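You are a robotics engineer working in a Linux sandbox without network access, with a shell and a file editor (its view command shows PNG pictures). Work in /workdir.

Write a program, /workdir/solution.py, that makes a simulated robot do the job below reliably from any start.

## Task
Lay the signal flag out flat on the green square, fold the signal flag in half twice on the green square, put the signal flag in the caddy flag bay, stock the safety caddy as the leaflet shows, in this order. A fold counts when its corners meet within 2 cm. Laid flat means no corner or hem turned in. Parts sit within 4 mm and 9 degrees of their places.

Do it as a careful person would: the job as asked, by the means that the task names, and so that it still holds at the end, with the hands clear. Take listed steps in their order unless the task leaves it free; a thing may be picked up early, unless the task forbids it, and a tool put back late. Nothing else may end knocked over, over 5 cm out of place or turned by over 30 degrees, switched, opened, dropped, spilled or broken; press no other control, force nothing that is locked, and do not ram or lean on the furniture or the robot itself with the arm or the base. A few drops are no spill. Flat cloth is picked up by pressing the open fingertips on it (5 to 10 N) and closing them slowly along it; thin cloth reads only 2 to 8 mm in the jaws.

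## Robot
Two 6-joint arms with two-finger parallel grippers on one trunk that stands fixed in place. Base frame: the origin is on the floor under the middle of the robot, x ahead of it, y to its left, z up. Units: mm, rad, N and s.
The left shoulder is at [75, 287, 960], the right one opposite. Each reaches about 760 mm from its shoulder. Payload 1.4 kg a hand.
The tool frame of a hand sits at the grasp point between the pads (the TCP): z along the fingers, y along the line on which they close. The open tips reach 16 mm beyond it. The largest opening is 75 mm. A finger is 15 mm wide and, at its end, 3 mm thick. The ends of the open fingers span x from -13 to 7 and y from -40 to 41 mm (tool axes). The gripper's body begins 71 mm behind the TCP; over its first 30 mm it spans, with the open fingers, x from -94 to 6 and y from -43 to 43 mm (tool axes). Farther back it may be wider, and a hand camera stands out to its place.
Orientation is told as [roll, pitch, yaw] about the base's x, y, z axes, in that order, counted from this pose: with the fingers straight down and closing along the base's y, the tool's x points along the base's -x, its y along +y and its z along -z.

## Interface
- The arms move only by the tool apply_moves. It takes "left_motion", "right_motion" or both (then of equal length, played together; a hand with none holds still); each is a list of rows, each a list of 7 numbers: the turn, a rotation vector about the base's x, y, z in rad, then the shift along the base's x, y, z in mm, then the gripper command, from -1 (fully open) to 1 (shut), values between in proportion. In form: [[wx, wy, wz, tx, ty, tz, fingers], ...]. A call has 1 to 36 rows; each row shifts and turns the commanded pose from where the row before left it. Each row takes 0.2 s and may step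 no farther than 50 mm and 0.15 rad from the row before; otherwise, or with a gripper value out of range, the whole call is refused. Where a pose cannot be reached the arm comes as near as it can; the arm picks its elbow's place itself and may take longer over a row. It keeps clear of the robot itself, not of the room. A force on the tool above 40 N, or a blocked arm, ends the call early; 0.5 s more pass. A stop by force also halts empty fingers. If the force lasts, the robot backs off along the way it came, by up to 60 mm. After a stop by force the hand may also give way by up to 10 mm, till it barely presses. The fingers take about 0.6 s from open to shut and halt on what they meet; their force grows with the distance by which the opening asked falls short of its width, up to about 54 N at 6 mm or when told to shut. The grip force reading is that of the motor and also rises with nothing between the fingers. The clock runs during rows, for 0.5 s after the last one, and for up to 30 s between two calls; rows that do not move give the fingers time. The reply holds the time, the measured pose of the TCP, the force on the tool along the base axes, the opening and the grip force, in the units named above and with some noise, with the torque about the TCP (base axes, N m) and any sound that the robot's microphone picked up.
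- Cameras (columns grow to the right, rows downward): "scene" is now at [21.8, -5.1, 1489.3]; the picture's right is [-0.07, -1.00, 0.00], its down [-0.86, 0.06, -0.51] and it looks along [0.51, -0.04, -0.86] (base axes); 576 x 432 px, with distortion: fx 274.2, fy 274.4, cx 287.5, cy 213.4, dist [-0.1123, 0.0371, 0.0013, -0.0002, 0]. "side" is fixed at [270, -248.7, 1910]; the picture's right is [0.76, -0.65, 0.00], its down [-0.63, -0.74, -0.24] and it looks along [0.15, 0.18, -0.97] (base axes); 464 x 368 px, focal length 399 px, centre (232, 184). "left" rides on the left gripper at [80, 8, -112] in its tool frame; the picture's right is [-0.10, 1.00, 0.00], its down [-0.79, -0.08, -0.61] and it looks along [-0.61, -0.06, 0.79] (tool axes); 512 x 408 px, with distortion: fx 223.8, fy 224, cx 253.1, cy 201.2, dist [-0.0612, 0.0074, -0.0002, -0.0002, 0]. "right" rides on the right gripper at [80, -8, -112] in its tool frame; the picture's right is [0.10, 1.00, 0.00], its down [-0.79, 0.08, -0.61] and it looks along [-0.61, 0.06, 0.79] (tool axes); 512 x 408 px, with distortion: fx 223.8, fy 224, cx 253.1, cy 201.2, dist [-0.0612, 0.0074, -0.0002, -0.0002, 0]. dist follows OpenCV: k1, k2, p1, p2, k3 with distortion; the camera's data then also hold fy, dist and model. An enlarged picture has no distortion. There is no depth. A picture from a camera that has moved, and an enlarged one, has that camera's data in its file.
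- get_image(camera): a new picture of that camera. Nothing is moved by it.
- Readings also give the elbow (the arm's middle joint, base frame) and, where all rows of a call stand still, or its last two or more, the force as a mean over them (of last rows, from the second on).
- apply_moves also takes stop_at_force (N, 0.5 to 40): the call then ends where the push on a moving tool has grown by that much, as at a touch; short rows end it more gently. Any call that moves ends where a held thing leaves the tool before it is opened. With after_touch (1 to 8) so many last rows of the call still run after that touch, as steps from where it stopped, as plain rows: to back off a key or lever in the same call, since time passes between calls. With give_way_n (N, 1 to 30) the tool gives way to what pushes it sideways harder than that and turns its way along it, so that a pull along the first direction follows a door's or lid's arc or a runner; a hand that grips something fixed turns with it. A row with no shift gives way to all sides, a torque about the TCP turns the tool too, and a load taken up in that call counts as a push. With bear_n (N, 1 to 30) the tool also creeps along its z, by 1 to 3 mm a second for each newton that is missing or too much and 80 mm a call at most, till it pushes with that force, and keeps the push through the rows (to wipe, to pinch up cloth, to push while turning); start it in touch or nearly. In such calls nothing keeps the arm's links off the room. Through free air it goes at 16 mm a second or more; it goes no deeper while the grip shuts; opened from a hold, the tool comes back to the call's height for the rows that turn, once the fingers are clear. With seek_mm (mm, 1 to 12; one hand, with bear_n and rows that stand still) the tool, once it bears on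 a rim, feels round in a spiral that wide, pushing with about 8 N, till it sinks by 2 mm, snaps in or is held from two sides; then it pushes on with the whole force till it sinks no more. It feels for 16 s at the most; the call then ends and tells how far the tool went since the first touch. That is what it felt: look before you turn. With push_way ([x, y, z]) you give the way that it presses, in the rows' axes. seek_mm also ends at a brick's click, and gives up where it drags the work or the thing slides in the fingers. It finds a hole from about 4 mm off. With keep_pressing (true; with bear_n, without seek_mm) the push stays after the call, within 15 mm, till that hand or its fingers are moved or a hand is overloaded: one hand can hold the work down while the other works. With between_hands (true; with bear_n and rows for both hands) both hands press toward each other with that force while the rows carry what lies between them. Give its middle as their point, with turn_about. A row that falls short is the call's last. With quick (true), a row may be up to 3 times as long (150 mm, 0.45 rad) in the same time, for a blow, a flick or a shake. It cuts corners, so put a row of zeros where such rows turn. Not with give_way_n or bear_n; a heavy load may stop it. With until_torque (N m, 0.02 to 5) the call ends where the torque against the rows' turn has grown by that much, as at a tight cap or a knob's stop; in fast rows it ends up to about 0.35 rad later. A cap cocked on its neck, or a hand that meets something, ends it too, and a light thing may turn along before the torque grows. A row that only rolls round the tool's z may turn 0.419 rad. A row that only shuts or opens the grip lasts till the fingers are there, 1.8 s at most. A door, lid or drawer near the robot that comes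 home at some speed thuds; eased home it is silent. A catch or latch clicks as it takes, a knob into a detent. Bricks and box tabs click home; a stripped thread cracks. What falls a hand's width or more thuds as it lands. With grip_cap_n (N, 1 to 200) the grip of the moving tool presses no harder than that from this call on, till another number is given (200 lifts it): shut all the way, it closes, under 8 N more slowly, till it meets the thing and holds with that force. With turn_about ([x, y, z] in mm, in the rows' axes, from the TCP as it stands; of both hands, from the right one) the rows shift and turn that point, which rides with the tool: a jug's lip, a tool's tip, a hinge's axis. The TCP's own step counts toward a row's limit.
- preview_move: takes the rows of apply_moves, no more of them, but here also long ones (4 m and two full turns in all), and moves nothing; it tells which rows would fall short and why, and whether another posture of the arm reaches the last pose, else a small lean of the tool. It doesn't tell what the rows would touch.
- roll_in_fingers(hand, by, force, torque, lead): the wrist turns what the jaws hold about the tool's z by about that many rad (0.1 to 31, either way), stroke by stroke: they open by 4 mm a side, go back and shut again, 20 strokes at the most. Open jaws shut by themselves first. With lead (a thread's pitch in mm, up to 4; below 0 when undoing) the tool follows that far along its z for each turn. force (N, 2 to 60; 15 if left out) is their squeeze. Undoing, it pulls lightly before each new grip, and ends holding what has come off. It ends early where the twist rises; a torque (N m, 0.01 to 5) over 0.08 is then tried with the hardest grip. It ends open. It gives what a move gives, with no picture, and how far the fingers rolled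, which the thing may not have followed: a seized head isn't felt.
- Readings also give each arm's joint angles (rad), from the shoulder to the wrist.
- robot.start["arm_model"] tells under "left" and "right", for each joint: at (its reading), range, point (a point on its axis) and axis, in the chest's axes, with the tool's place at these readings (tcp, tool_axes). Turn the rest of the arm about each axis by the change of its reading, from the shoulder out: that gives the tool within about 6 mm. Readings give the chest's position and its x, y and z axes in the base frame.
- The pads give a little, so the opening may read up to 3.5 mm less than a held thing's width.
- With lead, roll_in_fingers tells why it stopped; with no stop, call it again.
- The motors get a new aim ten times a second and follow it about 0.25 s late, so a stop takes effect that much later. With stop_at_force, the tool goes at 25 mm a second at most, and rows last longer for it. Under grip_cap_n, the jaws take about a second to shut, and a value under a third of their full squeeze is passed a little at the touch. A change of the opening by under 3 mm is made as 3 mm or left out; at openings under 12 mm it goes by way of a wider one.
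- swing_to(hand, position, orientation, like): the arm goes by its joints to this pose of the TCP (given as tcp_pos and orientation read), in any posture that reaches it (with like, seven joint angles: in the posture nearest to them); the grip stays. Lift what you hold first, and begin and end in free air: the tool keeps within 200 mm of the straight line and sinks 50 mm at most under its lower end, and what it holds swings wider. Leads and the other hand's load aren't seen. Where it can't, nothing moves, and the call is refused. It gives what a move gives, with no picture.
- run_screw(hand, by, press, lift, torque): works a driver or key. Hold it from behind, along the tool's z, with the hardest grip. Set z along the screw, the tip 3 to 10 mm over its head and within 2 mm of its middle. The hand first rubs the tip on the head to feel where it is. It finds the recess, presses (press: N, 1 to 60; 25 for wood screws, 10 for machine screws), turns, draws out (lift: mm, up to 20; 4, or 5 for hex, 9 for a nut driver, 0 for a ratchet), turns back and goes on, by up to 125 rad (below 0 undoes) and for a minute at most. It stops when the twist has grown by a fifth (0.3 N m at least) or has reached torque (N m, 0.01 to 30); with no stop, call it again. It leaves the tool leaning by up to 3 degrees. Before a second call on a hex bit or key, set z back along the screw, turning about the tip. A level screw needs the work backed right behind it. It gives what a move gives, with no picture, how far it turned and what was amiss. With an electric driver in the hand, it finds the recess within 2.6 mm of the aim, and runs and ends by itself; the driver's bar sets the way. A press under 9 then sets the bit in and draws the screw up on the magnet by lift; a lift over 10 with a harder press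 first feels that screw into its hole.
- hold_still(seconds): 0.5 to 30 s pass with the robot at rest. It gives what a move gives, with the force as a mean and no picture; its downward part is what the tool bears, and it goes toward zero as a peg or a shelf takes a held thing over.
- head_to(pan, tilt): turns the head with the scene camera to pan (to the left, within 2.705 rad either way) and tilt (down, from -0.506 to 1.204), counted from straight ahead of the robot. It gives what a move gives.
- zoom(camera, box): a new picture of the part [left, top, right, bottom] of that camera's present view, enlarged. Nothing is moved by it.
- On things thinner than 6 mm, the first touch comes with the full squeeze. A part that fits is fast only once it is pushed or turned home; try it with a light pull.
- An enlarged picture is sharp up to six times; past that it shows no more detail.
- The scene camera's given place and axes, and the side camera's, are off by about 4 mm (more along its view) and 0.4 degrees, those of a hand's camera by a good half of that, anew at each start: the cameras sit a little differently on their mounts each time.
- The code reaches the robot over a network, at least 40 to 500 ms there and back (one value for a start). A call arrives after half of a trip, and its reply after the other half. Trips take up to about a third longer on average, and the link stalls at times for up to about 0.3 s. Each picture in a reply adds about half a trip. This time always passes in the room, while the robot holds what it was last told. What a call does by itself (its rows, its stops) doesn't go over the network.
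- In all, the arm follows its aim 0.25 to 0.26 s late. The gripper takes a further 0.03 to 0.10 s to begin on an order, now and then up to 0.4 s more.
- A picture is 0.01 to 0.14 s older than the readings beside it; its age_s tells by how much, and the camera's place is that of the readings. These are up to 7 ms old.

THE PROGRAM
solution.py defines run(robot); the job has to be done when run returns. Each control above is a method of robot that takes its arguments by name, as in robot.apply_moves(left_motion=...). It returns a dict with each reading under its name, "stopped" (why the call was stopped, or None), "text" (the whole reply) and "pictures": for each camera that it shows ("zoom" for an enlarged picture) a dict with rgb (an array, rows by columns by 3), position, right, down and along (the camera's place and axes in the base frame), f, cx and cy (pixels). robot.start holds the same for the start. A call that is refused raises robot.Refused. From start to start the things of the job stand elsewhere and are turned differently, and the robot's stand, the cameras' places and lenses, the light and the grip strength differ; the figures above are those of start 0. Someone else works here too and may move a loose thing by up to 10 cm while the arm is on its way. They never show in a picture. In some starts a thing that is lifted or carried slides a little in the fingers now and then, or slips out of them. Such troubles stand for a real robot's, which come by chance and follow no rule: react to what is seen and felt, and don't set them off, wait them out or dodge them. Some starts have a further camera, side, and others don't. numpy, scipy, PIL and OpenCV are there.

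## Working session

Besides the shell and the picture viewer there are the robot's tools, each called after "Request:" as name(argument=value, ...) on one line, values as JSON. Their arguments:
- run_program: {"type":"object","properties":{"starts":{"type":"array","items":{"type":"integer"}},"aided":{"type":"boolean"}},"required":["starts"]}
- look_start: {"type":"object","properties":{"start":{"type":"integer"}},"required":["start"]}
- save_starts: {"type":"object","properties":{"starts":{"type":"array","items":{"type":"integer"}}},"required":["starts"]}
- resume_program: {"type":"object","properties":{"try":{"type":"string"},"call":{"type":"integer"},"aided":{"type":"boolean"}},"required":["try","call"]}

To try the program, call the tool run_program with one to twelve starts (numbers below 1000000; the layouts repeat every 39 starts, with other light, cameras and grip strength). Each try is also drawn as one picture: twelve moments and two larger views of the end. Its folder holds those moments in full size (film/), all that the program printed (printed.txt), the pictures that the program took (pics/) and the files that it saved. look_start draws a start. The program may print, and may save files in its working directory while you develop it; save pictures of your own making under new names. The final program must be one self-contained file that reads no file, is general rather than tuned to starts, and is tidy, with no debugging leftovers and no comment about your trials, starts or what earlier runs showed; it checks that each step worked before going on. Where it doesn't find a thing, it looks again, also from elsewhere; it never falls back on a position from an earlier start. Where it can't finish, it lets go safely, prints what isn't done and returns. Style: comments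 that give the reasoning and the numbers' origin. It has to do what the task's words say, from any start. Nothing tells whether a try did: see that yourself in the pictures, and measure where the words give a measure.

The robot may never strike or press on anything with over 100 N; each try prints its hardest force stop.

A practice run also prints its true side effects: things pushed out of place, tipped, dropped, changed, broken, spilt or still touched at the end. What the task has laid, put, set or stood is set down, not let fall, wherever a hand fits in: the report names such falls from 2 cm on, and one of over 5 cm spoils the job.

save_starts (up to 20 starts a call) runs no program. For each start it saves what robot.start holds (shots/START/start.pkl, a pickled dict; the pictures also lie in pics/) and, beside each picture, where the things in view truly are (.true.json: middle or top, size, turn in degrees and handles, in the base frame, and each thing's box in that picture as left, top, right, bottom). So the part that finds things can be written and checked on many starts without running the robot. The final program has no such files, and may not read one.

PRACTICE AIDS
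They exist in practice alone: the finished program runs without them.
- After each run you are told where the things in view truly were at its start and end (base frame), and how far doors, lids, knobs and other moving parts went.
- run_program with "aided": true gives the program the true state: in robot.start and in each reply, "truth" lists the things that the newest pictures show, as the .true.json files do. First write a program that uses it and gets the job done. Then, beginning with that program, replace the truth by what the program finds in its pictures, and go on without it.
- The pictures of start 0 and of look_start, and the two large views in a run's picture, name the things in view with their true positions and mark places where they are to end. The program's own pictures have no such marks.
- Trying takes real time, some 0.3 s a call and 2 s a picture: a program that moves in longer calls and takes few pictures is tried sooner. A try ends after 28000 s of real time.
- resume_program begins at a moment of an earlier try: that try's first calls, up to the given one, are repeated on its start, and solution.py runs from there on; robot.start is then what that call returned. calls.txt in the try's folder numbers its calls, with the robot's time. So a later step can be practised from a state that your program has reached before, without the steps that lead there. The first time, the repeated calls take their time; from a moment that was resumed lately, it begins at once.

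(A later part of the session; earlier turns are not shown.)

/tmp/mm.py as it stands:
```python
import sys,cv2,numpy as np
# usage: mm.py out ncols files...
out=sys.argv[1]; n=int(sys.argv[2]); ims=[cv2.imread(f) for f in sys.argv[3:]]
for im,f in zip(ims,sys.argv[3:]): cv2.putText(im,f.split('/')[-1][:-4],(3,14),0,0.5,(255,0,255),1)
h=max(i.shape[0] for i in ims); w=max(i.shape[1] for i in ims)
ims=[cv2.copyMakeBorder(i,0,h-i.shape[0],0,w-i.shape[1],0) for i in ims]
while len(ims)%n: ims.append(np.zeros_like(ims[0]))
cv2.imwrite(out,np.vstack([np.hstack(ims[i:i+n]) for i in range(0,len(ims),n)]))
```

View /workdir/v/m.png

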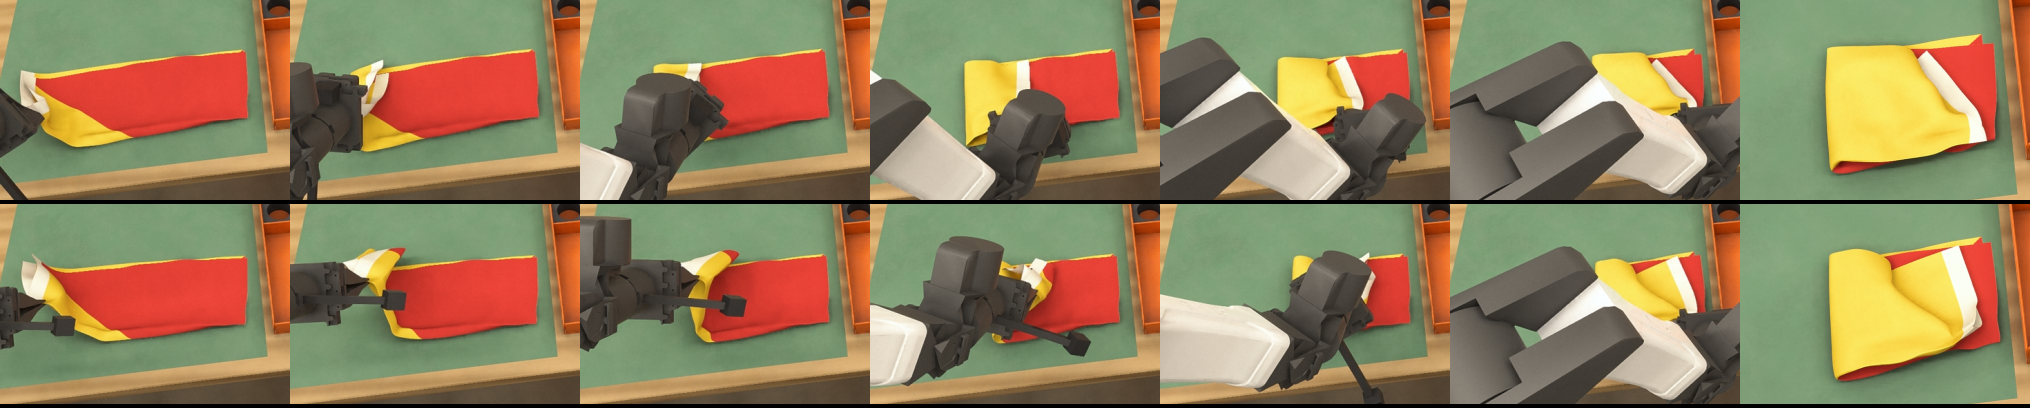

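```bash
cd /workdir; ls; ls dev src tools; wc -l src/*.py dev/cloth.py dev/devhead.py; cat tools/b.sh tools/last.sh; cat tools/two.py
```

```text
__pycache__
dev
pics
runs
shots
solution.py
src
start0
tools
v
dev:
base.py
cam0.py
cloth.py
devhead.py
e1.py
e10.py
e11.py
e12.py
e13.py
e14.py
e15.py
e16.py
e17.py
e18.py
e19.py
e2.py
e20.py
e21.py
e22.py
e23.py
e24.py
e25.py
e26.py
e27.py
e28.py
e29.py
e3.py
e30.py
e31.py
e32.py
e33.py
e34.py
e35.py
e36.py
e37.py
e38.py
e39.py
e4.py
e40.py
e41.py
e42.py
e43.py
e44.py
e45.py
e46.py
e47.py
e48.py
e49.py
e5.py
e50.py
e51.py
e52.py
e53.py
e54.py
e55.py
e56.py
e57.py
e58.py
e59.py
e6.py
e60.py
e61.py
e62.py
e63.py
e64.py
e65.py
e66.py
e67.py
e68.py
e69.py
e7.py
e70.py
e71.py
e72.py
e73.py
e74.py
e75.py
e76.py
e8.py
e9.py
kin0.py
lay.py
n.py
pnp0.py

src:
00_head.py
10_geometry.py
20_arm.py
30_bench.py

tools:
b.sh
last.sh
mm.py
two.py
   37 src/00_head.py
  280 src/10_geometry.py
  289 src/20_arm.py
  170 src/30_bench.py
  375 dev/cloth.py
   59 dev/devhead.py
 1210 total
#!/bin/bash
# build a development solution: modules + the given experiment
cd /workdir; cat src/[0-8]*.py dev/devhead.py "$@" > solution.py; python3 -m py_compile solution.py
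#!/bin/bash
cd /workdir; d=$(ls -d runs/* | tail -1); echo $d; grep -v -e ' sight ' -e 'MARK $' $d/log.txt | cut -c1-220; python3 -c "import cv2,numpy; cv2.imwrite('v/m.png',numpy.zeros((8,8,3),numpy.uint8))"; python3 tools/mm.py v/m.png ${1:-4} $d/s[0-9]*.png; python3 -c "
import cv2
im=cv2.imread('v/m.png'); k=min(1,1700/im.shape[1]); cv2.imwrite('v/m.png',cv2.resize(im,None,fx=k,fy=k,interpolation=cv2.INTER_AREA))"
import cv2,numpy as np,glob,sys
rows=[]
for d in sorted(glob.glob('runs/*'))[-int(sys.argv[1]):]:
    ims=[]
    for f in sorted(glob.glob(d+'/s[0-9]*.png')):
        im=cv2.imread(f); im=im[130:420,120:540] if '_t' in f else im[20:410,:]
        ims.append(cv2.resize(im,(290,200),interpolation=cv2.INTER_AREA))
    rows.append(np.hstack(ims))
w=max(r.shape[1] for r in rows)
cv2.imwrite('v/m.png',np.vstack([np.pad(r,((0,4),(0,w-r.shape[1]),(0,0))) for r in rows]))
```

```bash
cd /workdir; cat src/00_head.py src/10_geometry.py
```

```text
"""Flatten and fold the signal flag, stow it, and stock the safety caddy."""
import copy
import math

import cv2
import numpy as np
from scipy import ndimage
from scipy.optimize import least_squares
from scipy.spatial.transform import Rotation

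# ---------------------------------------------------------------------------
# The things of the job. Lengths are in mm and were measured in enlarged
# pictures. Where the things stand is always found anew.
# ---------------------------------------------------------------------------
TABLE = 740.0                    # height of the bench top
SQUARE = (360.0, 440.0)          # green square: depth, width
# The caddy's own x points from the flag bay to the foam, its y to the left.
CADDY = (320.0, 234.0)
RIM, FOAM, FLOOR = 40.0, 34.0, 4.0   # heights over the bench
BAY_MIDDLE, BAY = (-63.0, 0.0), (184.0, 224.0)
HOLES = {                        # x, y, radius; who goes where is the leaflet's "from above"
    "signal horn": (122.2, 80.0, 24.5),
    "flashlight": (122.2, 18.0, 18.5),
    "spare plug tube": (122.2, -36.1, 14.5),
    "shear pin tube": (122.2, -86.1, 12.5),
    "large bung": (63.2, 83.0, 21.5),
    "medium bung": (63.2, 24.0, 16.5),
    "small bung": (63.2, -26.1, 11.5),
    "patch tub": (63.2, -82.1, 20.0),
}
UP = np.array([0.0, 0.0, 1.0])


class Failed(Exception):
    """A step did not work and cannot be mended."""


# ---------------------------------------------------------------------------
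# Geometry and cameras
# ---------------------------------------------------------------------------
def turn(vector):
    """Rotation matrix of a rotation vector."""
    return cv2.Rodrigues(np.asarray(vector, float))[0]


def turn_of(matrix):
    """Rotation vector of a rotation matrix."""
    return Rotation.from_matrix(matrix).as_rotvec()


def unit(v):
    v = np.asarray(v, float)
    return v / (np.linalg.norm(v, axis=-1, keepdims=True) + 1e-12)


def length(v):
    return float(np.linalg.norm(v))


def wrap(angle, period=2 * math.pi):
    return (angle + period / 2) % period - period / 2


def heading(v):
    return math.atan2(v[1], v[0])


def toward(angle):
    return np.array([math.cos(angle), math.sin(angle)])


def at_height(xy, height):
    """The 3D point(s) at this height over the bench."""
    xy = np.asarray(xy, float)[..., :2]
    return np.concatenate([xy, np.full(xy.shape[:-1] + (1,), TABLE + height)], -1)


def placed(pose, xy):
    """Where points of a thing lie whose pose on the bench is (x, y, yaw)."""
    c, s = math.cos(pose[2]), math.sin(pose[2])
    return np.asarray(xy, float) @ np.array([[c, s], [-s, c]]) + pose[:2]


def local(pose, xy):
    """The inverse of placed()."""
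    c, s = math.cos(pose[2]), math.sin(pose[2])
    return (np.asarray(xy, float)[..., :2] - pose[:2]) @ np.array([[c, -s], [s, c]])


def box_corners(size, margin=0.0):
    """Corners of a rectangle, anticlockwise from the far left one."""
    return np.array([[1, 1], [-1, 1], [-1, -1], [1, -1]]) * (np.array(size) / 2 + margin)


WOOD, ORANGE, GREEN, DARK, RED, YELLOW, PALE, BLUE = range(1, 9)


def colour_classes(rgb):
    """Class of each pixel. Hue (degrees) keeps the things apart in any light:
    red 1-8, orange 17-23, wood 30-41, yellow 44-56, green 84-146, blue about 218."""
    smooth = cv2.GaussianBlur(rgb, (0, 0), 0.9).astype(np.float32) / 255
    hue, sat, val = cv2.split(cv2.cvtColor(smooth, cv2.COLOR_RGB2HSV))
    hue = np.where(hue > 330, hue - 360, hue)
    classes = np.zeros(hue.shape, np.uint8)
    classes[(sat < 0.32) & (val < 0.42)] = DARK
    classes[val < 0.13] = DARK
    classes[(sat < 0.3) & (val >= 0.42)] = PALE
    lit = val > 0.18
    classes[lit & (hue > 26) & (hue < 46) & (sat >= 0.32) & (sat < 0.7)] = WOOD
    classes[lit & (hue > 12) & (hue <= 26) & (sat > 0.55)] = ORANGE
    classes[lit & (hue <= 12) & (sat > 0.5)] = RED
    classes[lit & (hue > 36) & (hue < 64) & (sat > np.interp(hue, [40, 46], [0.7, 0.52]))] = YELLOW
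    classes[(val > 0.22) & (hue > 68) & (hue < 175) & (sat > 0.12) & (classes != PALE)] = GREEN
    classes[(hue > 68) & (hue < 175) & (sat > 0.12) & (val >= 0.42) & (val < 0.78)] = GREEN
    classes[lit & (hue > 200) & (hue < 245) & (sat > 0.35)] = BLUE
    return classes


def sample(image, uv, smooth=True):
    """Values of an image at pixel positions of any shape; 0 outside it."""
    flat = np.clip(uv, -1e4, 1e4).reshape(-1, 2).astype(np.float32)
    count = len(flat)
    flat = np.vstack([flat, np.zeros((-count % 256 + 256, 2), np.float32)])  # remap wants a 2D block
    out = cv2.remap(image, flat.reshape(-1, 256, 2), None,
                    cv2.INTER_LINEAR if smooth else cv2.INTER_NEAREST)
    return out.reshape(len(flat), -1)[:count].reshape(uv.shape[:-1] + image.shape[2:])


class View:
    """A picture with its camera: place p and axes R (columns right, down, along)."""

    def __init__(self, picture):
        self.rgb = np.ascontiguousarray(picture["rgb"])
        self.p = np.array(picture["position"], float)
        axes = np.array([picture["right"], picture["down"], picture["along"]], float).T
        self.R = Rotation.from_matrix(axes).as_matrix()
        self.f = np.array([picture["f"], picture.get("fy", picture["f"])], float)
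        self.centre = np.array([picture["cx"], picture["cy"]], float)
        self.dist = np.array(picture.get("dist", np.zeros(5)), float)
        self.size = np.array(self.rgb.shape[1::-1])
        self.classes = colour_classes(self.rgb)
        self.smooth = cv2.GaussianBlur(self.rgb.astype(np.float32), (0, 0), 0.7)

    def at(self, p, R):
        """The same picture, taken to be from another pose."""
        view = copy.copy(self)
        view.p, view.R = p, R
        return view

    def nudged(self, step):
        """The same picture, its camera turned by step[:3] and shifted by step[3:6]."""
        return self.at(self.p + step[3:6], turn(step[:3]) @ self.R)

    def project(self, points):
        q = (np.asarray(points, float) - self.p) @ self.R
        # Points far off the axis are kept out there: the lens model folds them back.
        depth = np.maximum(q[..., 2], 0.5 * np.hypot(q[..., 0], q[..., 1]) + 1e-6)
        x, y = q[..., 0] / depth, q[..., 1] / depth
        k1, k2, p1, p2, k3 = self.dist
        r = x * x + y * y
        bent = np.stack([x * k + 2 * p1 * x * y + p2 * (r + 2 * x * x),
                         y * k + p1 * (r + 2 * y * y) + 2 * p2 * x * y], -1)
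        return bent * self.f + self.centre

    def inside(self, uv, border=0):
        return np.all((uv >= border) & (uv <= self.size - 1 - border), -1)

    def hide(self, polygon):
        """Take a polygon (pixels) out of all measurements."""
        cv2.fillPoly(self.classes, [np.round(np.clip(polygon, -1e4, 1e4)).astype(np.int32)], 0)


class Plan:
    """A picture redrawn as a map of the level plane at some height; rows run along x."""

    def __init__(self, view, low, high, height, step):
        self.low, self.step = np.array(low, float), step
        self.xy = np.stack(np.meshgrid(np.arange(low[0], high[0], step),
                                       np.arange(low[1], high[1], step), indexing="ij"), -1)
        uv = view.project(at_height(self.xy, height))
        self.rgb = sample(view.smooth, uv)
        self.classes = sample(view.classes, uv, smooth=False)

    def mask(self, *classes):
        return np.isin(self.classes, classes)

    def best_match(self, layers, yaws, reach):
        """The pose (x, y, yaw) and score at which a pattern fits best.
        Each layer is a mask with a function that weighs the pattern's own points."""
        ticks = np.arange(-round(reach / self.step), round(reach / self.step) + 1) * self.step
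        grid = np.stack(np.meshgrid(ticks, ticks, indexing="ij"), -1)
        best = (None, -np.inf)
        for yaw in yaws:
            own = local(np.array([0, 0, yaw]), grid)
            score = sum(cv2.filter2D(mask.astype(np.float32), -1, weigh(own).astype(np.float32),
                                     borderType=cv2.BORDER_CONSTANT) for mask, weigh in layers)
            cell = np.unravel_index(score.argmax(), score.shape)
            if score[cell] * self.step ** 2 > best[1]:
                best = (np.array([*self.xy[cell], yaw]), score[cell] * self.step ** 2)
        return best


def within(own, size, margin=0.0, middle=(0.0, 0.0)):
    """Which points lie in a rectangle."""
    return np.all(np.abs(own - middle) <= np.array(size) / 2 + margin, -1)


# ---------------------------------------------------------------------------
# Fitting outlines to pictures
# ---------------------------------------------------------------------------
class Outline:
    """Points on edges. Each has the edge's direction, the way out of the thing, and
    the colour classes to be met inside and outside (as bit sets)."""

    def __init__(self, points, along, out, inner, outer):
        self.points = np.asarray(points, float)
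        self.along, self.out = (np.broadcast_to(v, self.points.shape) for v in (along, out))
        self.inner, self.outer = (
            np.full(len(points), sum(1 << c for c in classes)) for classes in (inner, outer))

    def __add__(self, other):
        both = copy.copy(self)
        for name, value in vars(self).items():
            setattr(both, name, np.concatenate([value, getattr(other, name)]))
        return both

    def __radd__(self, zero):
        return self


def straight_edge(a, b, inner, outer, count=56):
    """A level edge from a to b with the thing on its left."""
    share = (np.arange(1, count) / count)[:, None]
    along = unit(b - a)
    return Outline(a + share * (b - a), along, np.cross(along, UP), inner, outer)


def square_outline(pose):
    corners = at_height(placed(pose, box_corners(SQUARE)), 0)
    return sum(straight_edge(corners[i - 1], corners[i], [GREEN], [WOOD]) for i in range(4))


def caddy_outline(pose, eye):
    """The rims of the holes, and the caddy's outline as it shows from the eye."""
    angles = np.arange(32) * math.pi / 16
    out = np.c_[np.cos(angles), np.sin(angles), 0 * angles]
    edges = [Outline(at_height(placed(pose, hole[:2]), FOAM) + hole[2] * out, np.cross(UP, out),
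                     out, [DARK, ORANGE], [DARK]) for hole in HOLES.values()]
    corners = placed(pose, box_corners(CADDY))
    for i in range(4):
        a, b = corners[i - 1], corners[i]
        # A wall that faces the eye ends at its foot, any other at its rim.
        faces_eye = np.dot([b[1] - a[1], a[0] - b[0]], eye[:2] - a) > 0
        height = 0 if faces_eye else RIM
        edges.append(straight_edge(at_height(a, height), at_height(b, height), [ORANGE], [WOOD, GREEN]))
    return sum(edges)


def find_edges(view, outline, reach):
    """Look up to reach pixels across each outline point for the edge that it stands for.
    Gives which were found, where (pixels), and the edges' outward normals."""
    uv = view.project(outline.points)
    along = unit(view.project(outline.points + 0.5 * outline.along) - uv)
    normal = np.c_[along[:, 1], -along[:, 0]]
    outward = view.project(outline.points + 0.5 * outline.out) - uv
    normal *= np.where((normal * outward).sum(1) < 0, -1, 1)[:, None]
    offsets = np.arange(-reach - 4, reach + 4.01, 0.5)
    probes = uv[:, None] + normal[:, None] * offsets[:, None]
    profile = sum(sample(view.smooth, probes + k * along[:, None]) for k in (-1.5, 0, 1.5)) / 3
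    slope = 2 * np.linalg.norm(ndimage.gaussian_filter1d(profile, 1.5, axis=1, order=1), axis=2)
    bits = 1 << sample(view.classes, probes, smooth=False).astype(int)
    # The colours are read 3 px (6 probes) to either side, clear of the blur.
    right_colours = ((np.roll(bits, 6, 1) & outline.inner[:, None] > 0)
                     & (np.roll(bits, -6, 1) & outline.outer[:, None] > 0))
    peak = (slope > np.roll(slope, 1, 1)) & (slope >= np.roll(slope, -1, 1)) & (slope > 3.5)
    # Grain makes slopes of up to about 3 levels a pixel; from 12 on an edge is beyond doubt.
    merit = np.where(peak & right_colours & (np.abs(offsets) <= reach),
                     np.minimum(slope, 12) * np.exp(-(offsets / reach) ** 2), 0)
    best = np.clip(merit.argmax(1), 1, len(offsets) - 2)
    a, b, c = (slope[np.arange(len(uv)), best + k] for k in (-1, 0, 1))
    offset = offsets[best] + np.clip(0.25 * (a - c) / np.minimum(a - 2 * b + c, -1e-6), -0.5, 0.5)
    spot = uv + normal * offset[:, None]
    return (merit.max(1) > 0) & view.inside(spot, 4), spot, normal


class Fit:
    """Fits numbers x so that outlines meet the edges in their pictures.
    scene(x) gives a list of (view, outline); spread tells how far from start x may be."""

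    PIXEL_NOISE = 0.6   # three times the scatter, as neighbouring points err alike

    def __init__(self, scene, start, spread, reaches=(12, 8, 5, 3, 2)):
        start, spread = np.array(start, float), np.array(spread, float)
        self.x = start
        for reach in reaches:
            edges = [find_edges(view, outline, reach) for view, outline in scene(self.x)]

            def misses(x):
                return np.concatenate([
                    ((view.project(outline.points[found]) - spot[found]) * normal[found]).sum(1)
                    for (view, outline), (found, spot, normal) in zip(scene(x), edges)])

            for _ in range(3):   # Gauss-Newton; Cauchy weights shut out false edges
                self.miss = misses(self.x)
                slopes = np.array([(misses(self.x + step) - self.miss) * 1e3
                                   for step in np.diag(spread) * 1e-3]).reshape(len(start), -1).T
                weight = 1 / (1 + (self.miss / (0.25 * reach)) ** 2) / self.PIXEL_NOISE ** 2
                firmness = slopes.T @ (slopes * weight[:, None])
                pull = slopes.T @ (weight * self.miss) + (self.x - start) / spread
                self.x = self.x - spread * np.linalg.solve(firmness + np.eye(len(start)), pull)
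        self.information = firmness / np.outer(spread, spread)
        self.doubt = spread * np.sqrt(np.diag(np.linalg.inv(firmness + np.eye(len(start)))))
        self.found = np.concatenate([found for found, _, _ in edges])
        self.agreeing = int((np.abs(self.miss) < 1.0).sum())
```

```bash
cd /workdir; cat src/20_arm.py src/30_bench.py
```

```text
# ---------------------------------------------------------------------------
# The arms
# ---------------------------------------------------------------------------
# Links and joint ranges as robot.start["arm_model"] gives them. The angles used here are
# azimuth, shoulder, elbow, wrist pitch, wrist roll and spin, all 0 with the upper arm
# upright, the forearm level and the fingers straight down.
ARM_BASE = {"left": np.array([60.0, 300.0, 960.0]), "right": np.array([60.0, -300.0, 960.0])}
LINKS = np.array([[20.0, 0, 0], [0, 0, 264.0], [245.0, 0, 60.0], [0, 0, -74.0], [-44.0, 0, -166.3]])
JOINT_LOW = np.array([-2.5, -1.536, -1.33, -3.107, -1.536, -2.059])   # -1.33: elbow straight
JOINT_HIGH = np.array([2.5, 2.059, 1.483, -0.035, 1.536, 2.059])
FINGERS_DOWN = np.diag([-1.0, 1.0, -1.0])
FULL_GAP = 75.0
TIP_IN_TOOL = np.array([-3.0, 0.0, 16.0])     # midway between the fingertips


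def tool_axes(yaw, tilt=0.0, spin=0.0):
    """Fingers down, leaned forward by tilt along the heading yaw, and spun about their axis."""
    return turn([0, 0, yaw]) @ turn([0, -tilt, 0]) @ turn([0, 0, spin]) @ FINGERS_DOWN


def chain(side, q):
    """Places of shoulder, elbow, the two wrist joints and the TCP, and the tool's axes."""
    turns = [[0, 0, q[0]], [0, q[1], 0], [0, q[2], 0], [0, q[3], 0]]
    p, R, points = ARM_BASE[side], np.eye(3), []
    for step, link in zip([*map(turn, turns), turn([q[4], 0, 0]) @ turn([0, 0, q[5]])], LINKS):
        R = R @ step
        p = p + R @ link
        points.append(p)
    return np.array(points), R @ FINGERS_DOWN


def joint_angles(side, p, R):
    """Elbow-up angles for a TCP pose; the elbow is left straight where it is out of reach."""
    wrist = p - R @ FINGERS_DOWN @ LINKS[4] - ARM_BASE[side]
    azimuth = heading(wrist)
    m = turn([0, 0, -azimuth]) @ R @ FINGERS_DOWN
    pitch, roll = math.atan2(m[0, 2], m[2, 2]), -math.asin(np.clip(m[1, 2], -1, 1))
    spin = math.atan2(m[1, 0], m[1, 1])
    out = math.hypot(*wrist[:2]) - LINKS[0, 0] - LINKS[3, 2] * math.sin(pitch)
    rise = wrist[2] - LINKS[3, 2] * math.cos(pitch)
    upper, fore, span = LINKS[1, 2], length(LINKS[2]), math.hypot(out, rise)
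    at_shoulder = math.acos(np.clip((upper ** 2 + span ** 2 - fore ** 2) / (2 * upper * span), -1, 1))
    at_elbow = math.acos(np.clip((upper ** 2 + fore ** 2 - span ** 2) / (2 * upper * fore), -1, 1))
    shoulder = math.atan2(out, rise) - at_shoulder
    elbow = math.pi / 2 + math.atan2(LINKS[2, 2], LINKS[2, 0]) - at_elbow
    return np.array([azimuth, shoulder, elbow, pitch - shoulder - elbow, roll, spin])


class Calibration:
    """How the true pose of a hand differs from its reading, learnt from its camera.

    The 21 numbers: zero errors of the six joints, sag of the three that bear weight, and a
    turn and shift each at the tool and at the arm's base."""

    SPREAD = np.r_[[0.015] * 3, [0.06] * 3, [0.002, 0.003, 0.012],
                   [0.015] * 3, [5.0] * 3, [0.006] * 3, [18.0] * 3]
    # Play in the joints: how well a pose repeats (rad, mm).
    PLAY = np.r_[[0.003] * 3, [0.8] * 3]

    def __init__(self, side):
        self.side, self.x, self.sightings = side, np.zeros(21), []

    def posture(self, p, R):
        """What the model needs of a reading: joint angles, levers of the weight, pose."""
        q = joint_angles(self.side, p, R)
        points, axes = chain(self.side, q)
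        out = (points - points[0])[:, :2] @ toward(q[0]) / 100
        hand = 0.7 * out[3] + 0.3 * out[4]      # about where the hand's weight acts
        levers = np.array([1.1 * out[1] + 0.6 * out[2] + 1.5 * hand,
                           0.6 * (out[2] - out[1]) + 1.5 * (hand - out[1]), 1.5 * (hand - out[2])])
        return q, levers, p - points[4], turn(turn_of(R @ axes.T))

    def predict(self, x, posture):
        q, levers, rest_p, rest_R = posture
        points, R = chain(self.side, q + x[:6] + np.r_[0, x[6:9] * levers, 0, 0])
        p, R = points[4] + rest_p + R @ x[12:15], rest_R @ R @ turn(x[9:12])
        base, lean = ARM_BASE[self.side], turn(x[15:18])
        return base + lean @ (p - base) + x[18:], lean @ R

    def true(self, p, R):
        return self.predict(self.x, self.posture(p, R))

    def reading(self, p, R):
        """The reading at which the hand truly has this pose."""
        read_p, read_R = p, turn(turn_of(R))
        for _ in range(4):
            got_p, got_R = self.true(read_p, read_R)
            read_p, read_R = read_p + p - got_p, turn(turn_of(R @ got_R.T)) @ read_R
        return read_p, read_R

    def learn(self, read, true, information):
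        """Add a sighting: the reading, the true pose, and how firmly the picture fixed that
        pose (information matrix of a turn about the TCP and a shift)."""
        softened = information - information @ np.linalg.solve(
            information + np.diag(self.PLAY ** -2), information)
        values, vectors = np.linalg.eigh(softened)
        weights = (vectors * np.sqrt(np.maximum(values, 0))).T
        self.sightings = self.sightings[-59:] + [(self.posture(*read), true, weights)]

        def misses(scaled):
            rows = [scaled]
            for posture, (true_p, true_R), weights in self.sightings:
                p, R = self.predict(scaled * self.SPREAD, posture)
                rows.append(weights @ np.r_[cv2.Rodrigues(R @ true_R.T)[0].ravel(), p - true_p])
            return np.concatenate(rows)

        self.x = self.SPREAD * least_squares(misses, self.x / self.SPREAD, loss="soft_l1",
                                             f_scale=2.5, max_nfev=6).x


class Arm:
    """One arm. Poses passed in and out are true poses; readings stay inside."""

    def __init__(self, robot, side):
        self.robot, self.side = robot, side
        self.calibration = Calibration(side)
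        self.note(robot.start)
        self.aim = self.read            # the commanded pose, which rows go on from
        self.opening = self.gap
        self.lens = View(robot.start["pictures"][side])
        self.mount = self.read[1].T @ (self.lens.p - self.read[0]), self.read[1].T @ self.lens.R

    def note(self, reply):
        def value(name):
            return np.array(reply[f"{self.side}_{name}"], float)

        axes = Rotation.from_euler("xyz", value("orientation")).as_matrix() @ FINGERS_DOWN
        self.read = value("tcp_pos"), axes
        self.gap, self.force = float(value("finger_gap")), value("wrist_force")
        self.torque = value("ft_torque")
        if f"{self.side}_mean force" in reply:
            self.force = value("mean force")

    @property
    def pose(self):
        return self.calibration.true(*self.read)

    @property
    def aimed(self):
        return self.calibration.true(*self.aim)

    def azimuth(self, p):
        return heading(p[:2] - ARM_BASE[self.side][:2])

    def slack(self, p, R):
        """How far (rad) the joints stay from their limits at a pose; not over 0 if out of reach."""
        q = joint_angles(self.side, *self.calibration.reading(p, R))
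        room = np.minimum(q - JOINT_LOW, JOINT_HIGH - q)
        # A straightening elbow loses reach and stiffness long before its limit.
        return float(min(room.min(), 0.3 * (q[2] - JOINT_LOW[2])))

    def leaned(self, p, R, pivot=TIP_IN_TOOL, slack=0.1):
        """The pose itself if it is well in reach. Else the tool leans forward about a point
        of its own, just far enough: that brings the wrist nearer and unbends it."""
        azimuth = self.azimuth(p)
        axis = np.array([math.sin(azimuth), -math.cos(azimuth), 0])
        best = (-np.inf, p, R)
        for angle in np.radians(np.arange(0, 80, 1.5)):
            axes = turn(axis * angle) @ R
            spot = p + (R - axes) @ pivot
            room = self.slack(spot, axes)
            if room > best[0]:
                best = (room, spot, axes)
            if room > slack:
                break
        return best[1:]

    def rows(self, poses, openings):
        """Rows that take the commanded pose through these readings."""
        rows = []
        for (p, R), opening in zip(poses, openings):
            fingers = float(np.clip(1 - 2 * opening / FULL_GAP, -1, 1))
            rows.append([*map(float, turn_of(R @ self.aim[1].T)), *map(float, p - self.aim[0]), fingers])
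            self.aim, self.opening = (p, R), opening
        return rows

    def play(self, poses, openings=None, **options):
        return play({self: (poses, openings or [self.opening] * len(poses))}, **options)

    def follow(self, way, opening=None, **options):
        return follow({self: way}, openings=None if opening is None else {self: opening}, **options)

    def sweep(self, start, goal, parts=6):
        """Poses from start to goal on an arc round the arm's base. The wrist joints go
        straight from one angle to the other, so none runs into its limit on the way."""
        ends = []
        for p, R in (start, goal):
            q = joint_angles(self.side, p, R)
            offset = p - ARM_BASE[self.side]
            ends.append(np.r_[heading(offset), length(offset[:2]), p[2], q[0], q[1:4].sum(), q[4:]])
        way = []
        for share in np.arange(1, parts + 1) / parts:
            bearing, out, z, azimuth, pitch, roll, spin = ends[0] + share * (ends[1] - ends[0])
            R = turn([0, 0, azimuth]) @ turn([0, pitch, 0]) @ turn([roll, 0, 0]) @ turn([0, 0, spin])
            way.append((np.r_[ARM_BASE[self.side][:2] + out * toward(bearing), z], R @ FINGERS_DOWN))
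        return way

    def go(self, p, R, **options):
        return self.follow([(np.asarray(p, float), R)], **options)

    def shift(self, by, step=10.0, rest=0, **options):
        """Shift the command in a straight line."""
        count = max(1, math.ceil(length(by) / step))
        poses = [(self.aim[0] + np.asarray(by, float) * k / count, self.aim[1]) for k in range(1, count + 1)]
        return self.play(poses + poses[-1:] * rest, **options)

    def fingers(self, opening, rows=4, rest=2, **options):
        openings = list(np.linspace(self.opening, opening, rows + 1)[1:]) + [opening] * rest
        return self.play([self.aim] * len(openings), openings, **options)

    def rest(self, seconds=0.5):
        self.note(self.robot.hold_still(seconds=seconds))

    @property
    def tip(self):
        p, R = self.pose
        return p + R @ TIP_IN_TOOL

    def resume_from_reading(self):
        """In free air, after a call that moved the command by itself."""
        self.aim = self.read[0], self.aim[1]

    def settle(self, p, R, tolerance=1.5, tries=3):
        """Friction leaves the hand up to 4 mm from its command: steer that out."""
        goal_p, goal_R = self.calibration.reading(np.asarray(p, float), R)
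        for _ in range(tries):
            off, twist = goal_p - self.read[0], turn_of(goal_R @ self.read[1].T)
            if length(off) < tolerance and length(twist) < 0.02:
                break
            off, twist = off * min(1, 15 / (length(off) + 1e-9)), np.clip(twist, -0.05, 0.05)
            self.play([(self.aim[0] + 0.8 * off, turn(0.6 * twist) @ self.aim[1])] * 3)

    def camera_pose(self, p, R):
        return p + R @ self.mount[0], R @ self.mount[1]

    def hand_pose(self, view):
        R = view.R @ self.mount[1].T
        return view.p - R @ self.mount[0], R


def play(plans, **options):
    """Run arms through readings and openings, row by row. Gives why they stopped early, or None."""
    robot = next(iter(plans)).robot
    for first in range(0, len(next(iter(plans.values()))[0]), 36):
        part = slice(first, first + 36)
        motions = {f"{arm.side}_motion": arm.rows(poses[part], openings[part])
                   for arm, (poses, openings) in plans.items()}
        reply = robot.apply_moves(**motions, **options)
        why = reply["stopped"] or ("out of reach" if "out of reach" in reply["text"] else None)
        for arm, (poses, _) in plans.items():
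            arm.note(reply)
            if why:
                # The command now lies about as far along the rows as the tool got.
                _, R = min(poses[part], key=lambda pose: length(pose[0] - arm.read[0]))
                arm.aim = arm.read[0], R if length(turn_of(R @ arm.read[1].T)) < 0.04 else arm.read[1]
        if why:
            LOG("STOPPED", why)
            return why
    return None


def between(a, b, share):
    """The pose at a share of the straight way from pose a to pose b."""
    return a[0] + (b[0] - a[0]) * share, turn(turn_of(b[1] @ a[1].T) * share) @ a[1]


def follow(ways, step=40.0, openings=None, rest=0, **options):
    """Take arms together through equally many true poses, at most step mm a row, leaning a
    tool where it would be out of reach; then stand still for some rows."""
    def divide(a, b, step):
        # A row may turn 0.15 rad; slow moves turn more slowly too.
        count = max(max(length(b[arm][0] - a[arm][0]) / step,
                        length(turn_of(b[arm][1] @ a[arm][1].T)) / min(0.14, step / 120)) for arm in a)
        count = max(1, math.ceil(count))
        return [{arm: between(a[arm], b[arm], k / count) for arm in a} for k in range(1, count + 1)]

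    at, last, rows = {arm: arm.aimed for arm in ways}, {arm: arm.aim for arm in ways}, []
    for poses in zip(*ways.values()):
        goal = dict(zip(ways, poses))
        for row in divide(at, goal, step):
            readings = {arm: arm.calibration.reading(*arm.leaned(*row[arm], slack=0.07)) for arm in ways}
            rows += divide(last, readings, min(49.0, 1.5 * step))
            last = readings
        at = goal
    rows += rows[-1:] * rest
    return play({arm: ([row[arm] for row in rows], [(openings or {}).get(arm, arm.opening)] * len(rows))
                 for arm in ways}, **options)


# ---------------------------------------------------------------------------
# The bench as the cameras show it
# ---------------------------------------------------------------------------
# What the gripper hides from its own camera at any opening, as (right, down) over depth.
GRIPPER_IN_VIEW = np.array([[-0.36, -0.2], [0.36, -0.2], [0.95, 0.35], [0.95, 1.2], [-0.95, 1.2], [-0.95, 0.35]])


class Bench:
    """Knows where the green square and the caddy are, and takes calibrated pictures."""

    def __init__(self, robot):
        self.robot = robot
        self.left, self.right = Arm(robot, "left"), Arm(robot, "right")
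        self.head_error = np.zeros(6)
        self.square = self.caddy = self.head = None

    def park(self, arm):
        """Lift a hand and take it to the side, out of the head camera's view of the bench."""
        side = 1 if arm.side == "left" else -1
        p, R = arm.aimed
        spot = np.array([150.0, side * 600.0, TABLE + 240])
        lifted = np.array([p[0], p[1], max(p[2], TABLE + 200)])
        # An arc round the arm's base keeps it clear of its own shoulder.
        base = ARM_BASE[arm.side][:2]
        start, end = arm.azimuth(p), arm.azimuth(spot)
        way = [(lifted, R)]
        for share in (0.4, 0.7, 1.0):
            azimuth = start + share * (end - start)
            out = (1 - share) * length(p[:2] - base) + share * length(spot[:2] - base)
            xy = at_height(base + out * toward(azimuth), 240)
            way.append((xy, tool_axes(azimuth, 0.25 + max(0, out - 400) / 450)))
        arm.follow(way, step=48)

    def overview(self):
        self.head = View(self.robot.get_image(camera="scene")["pictures"]["scene"])
        return self.head.nudged(self.head_error)

    def enlarge(self, camera, wide, points):
        """An enlarged picture of the part of a camera's wide view that holds the points."""
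        uv = wide.project(np.reshape(points, (-1, 3)))
        half = np.minimum(np.maximum(np.ptp(uv, axis=0) / 2 + 4, 24), wide.size / 2)
        middle = np.clip((uv.min(0) + uv.max(0)) / 2, half, wide.size - half)
        box = [int(v) for v in (*(middle - half), *(middle + half))]
        return View(self.robot.zoom(camera=camera, box=box)["pictures"]["zoom"])

    def close_up(self, points):
        """An enlarged picture of these points from the head, its pose corrected."""
        return self.enlarge("scene", self.head.nudged(self.head_error), points).nudged(self.head_error)

    @staticmethod
    def spot_square(view):
        plan = Plan(view, (100, -800), (900, 800), 0, 5.0)
        green, wood = plan.mask(GREEN), plan.mask(WOOD)
        pose, score = plan.best_match(
            [(green, lambda own: 2.0 * within(own, SQUARE) - within(own, SQUARE, 40)),
             (wood, lambda own: -1.0 * within(own, SQUARE))], np.radians(np.arange(-88, 92, 2)), 330)
        # The flag hides up to three quarters of it.
        return pose if score > 0.12 * np.prod(SQUARE) else None

    @staticmethod
    def spot_caddy(view):
        plan = Plan(view, (100, -800), (900, 800), FOAM, 5.0)
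        foam_size, foam_middle = (122, 224), (95, 0)

        def rim(own):
            return within(own, CADDY, 2) & ~within(own, foam_size, 0, foam_middle)

        pose, score = plan.best_match(
            [(plan.mask(ORANGE), lambda own: 1.0 * rim(own)),
             (plan.mask(DARK), lambda own: 1.0 * within(own, foam_size, 0, foam_middle)),
             (plan.mask(WOOD, GREEN), lambda own: -1.0 * within(own, CADDY))],
            np.radians(np.arange(-180, 180, 3)), 210)
        return pose if score > 0.3 * np.prod(CADDY) else None

    def survey(self):
        """Find square and caddy. Their known sizes on the level bench also show how the head
        camera sits on its mount (off by about 4 mm and 0.4 degrees)."""
        for pan, tilt in ((-0.12, 1.0), (0.25, 0.95), (-0.45, 0.95), (0.0, 0.75)):
            self.robot.head_to(pan=pan, tilt=tilt)
            self.left.rest()
            wide = self.overview()
            square, caddy = self.spot_square(wide), self.spot_caddy(wide)
            if square is None or caddy is None:
                continue
            of_square = self.close_up(at_height(placed(square, box_corners(SQUARE, 25)), 0))
            of_caddy = self.close_up(at_height(placed(caddy, box_corners(CADDY, 30)), 20))

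            def scene(x):
                return [(of_square.nudged(x), square_outline(x[6:9])),
                        (of_caddy.nudged(x), caddy_outline(x[9:], wide.p))]

            fit = Fit(scene, np.r_[np.zeros(6), square, caddy],
                      np.r_[[0.007] * 3, [4.0] * 3, [30, 30, 0.1] * 2], reaches=(20, 14, 9, 5, 3, 2))
            if fit.agreeing > 300:
                self.head_error, self.square, self.caddy = fit.x[:6], fit.x[6:9], fit.x[9:]
                return
        raise Failed("the green square and the caddy were not found")

    def hand_view(self, arm, points=None):
        """A picture from a hand, enlarged if points are given, posed by the calibration.
        Also gives the hand's reading at that moment."""
        if points is None:
            view = View(self.robot.get_image(camera=arm.side)["pictures"][arm.side])
        else:
            wide = arm.lens.at(*arm.camera_pose(*arm.pose))
            view = self.enlarge(arm.side, wide, points)
        read = arm.hand_pose(view)
        return view.at(*arm.camera_pose(*arm.calibration.true(*read))), read

    def rough_turn(self, view):
        """Before any calibration a hand is off by up to 7 degrees. Try turns of its camera
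        until the colours on and round square and caddy fall into place."""
        grid = np.stack(np.meshgrid(np.arange(-240, 241, 12.0), np.arange(-240, 241, 12.0)), -1).reshape(-1, 2)
        patches = [(self.caddy, within(grid, BAY, -4, BAY_MIDDLE), FOAM, ORANGE),
                   (self.caddy, within(grid, (110, 215), 0, (95, 0)), FOAM, DARK),
                   (self.caddy, within(grid, (20, 234), 0, (180, 0)), RIM, WOOD),
                   (self.square, within(grid, SQUARE, -4) & ~within(grid, SQUARE, -30), 0, GREEN),
                   (self.square, within(grid, SQUARE, 30) & ~within(grid, SQUARE, 4), 0, WOOD)]
        points = np.vstack([at_height(placed(pose, grid[part]), height) for pose, part, height, _ in patches])
        wanted = np.concatenate([np.full(part.sum(), colour) for _, part, _, colour in patches])

        def score(twist):
            seen = sample(view.classes, view.nudged(np.r_[twist, 0, 0, 0]).project(points), smooth=False)
            return (seen == wanted).sum() - 3 * ((seen != wanted) & np.isin(seen, (WOOD, ORANGE, GREEN))).sum()

        best = np.zeros(3)
        for spacing in np.radians([2.0, 0.7]):
            ticks = spacing * np.arange(-4, 5)
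            best = max(best + np.stack(np.meshgrid(ticks, ticks, ticks), -1).reshape(-1, 3), key=score)
        return view.nudged(np.r_[best, 0, 0, 0])

    def sight(self, arm, rough=False):
        """Measure a hand's true pose against square and caddy and teach its calibration."""
        view, read = self.hand_view(arm)
        view.hide(GRIPPER_IN_VIEW * view.f + view.centre)
        if rough:
            view = self.rough_turn(view)
        outline = square_outline(self.square) + caddy_outline(self.caddy, view.p)
        tcp = arm.hand_pose(view)[0]

        def posed(x):
            return view.at(tcp + turn(x[:3]) @ (view.p - tcp) + x[3:], turn(x[:3]) @ view.R)

        spread = np.r_[[0.04] * 3, [15.0] * 3] * (1 if rough else 0.4)
        fit = Fit(lambda x: [(posed(x), outline)], np.zeros(6), spread,
                  reaches=(14, 10, 7, 5, 3, 2) if rough else (8, 5, 3, 2))
        good = fit.agreeing > max(120 if rough else 50, 0.75 * fit.found.sum())
        LOG("sight", arm.side, tcp, fit.agreeing, fit.found.sum(), np.degrees(fit.x[:3]), fit.x[3:], fit.doubt[3:])
        if good:
            arm.calibration.learn(read, arm.hand_pose(posed(fit.x)), fit.information)
        return good

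    def least_tilt(self, arm, p, spin=0.0, slack=0.12):
        """The most upright tool axes with which an arm reaches a point."""
        for tilt in np.radians(np.arange(0, 61, 5)):
            R = tool_axes(arm.azimuth(p), tilt, spin)
            if arm.slack(p, R) > slack:
                break
        return R

    def calibrate(self, arm, stations):
        """Sight the bench from stations (xy, height, spin) until the arm knows its errors."""
        for xy, height, spin in stations:
            p = at_height(xy, height)
            arm.go(p, self.least_tilt(arm, p, spin), step=48, rest=4)
            self.sight(arm, rough=len(arm.calibration.sightings) < 3)
        if len(arm.calibration.sightings) < 3:
            raise Failed(f"the {arm.side} hand's camera could not make out the bench")
```

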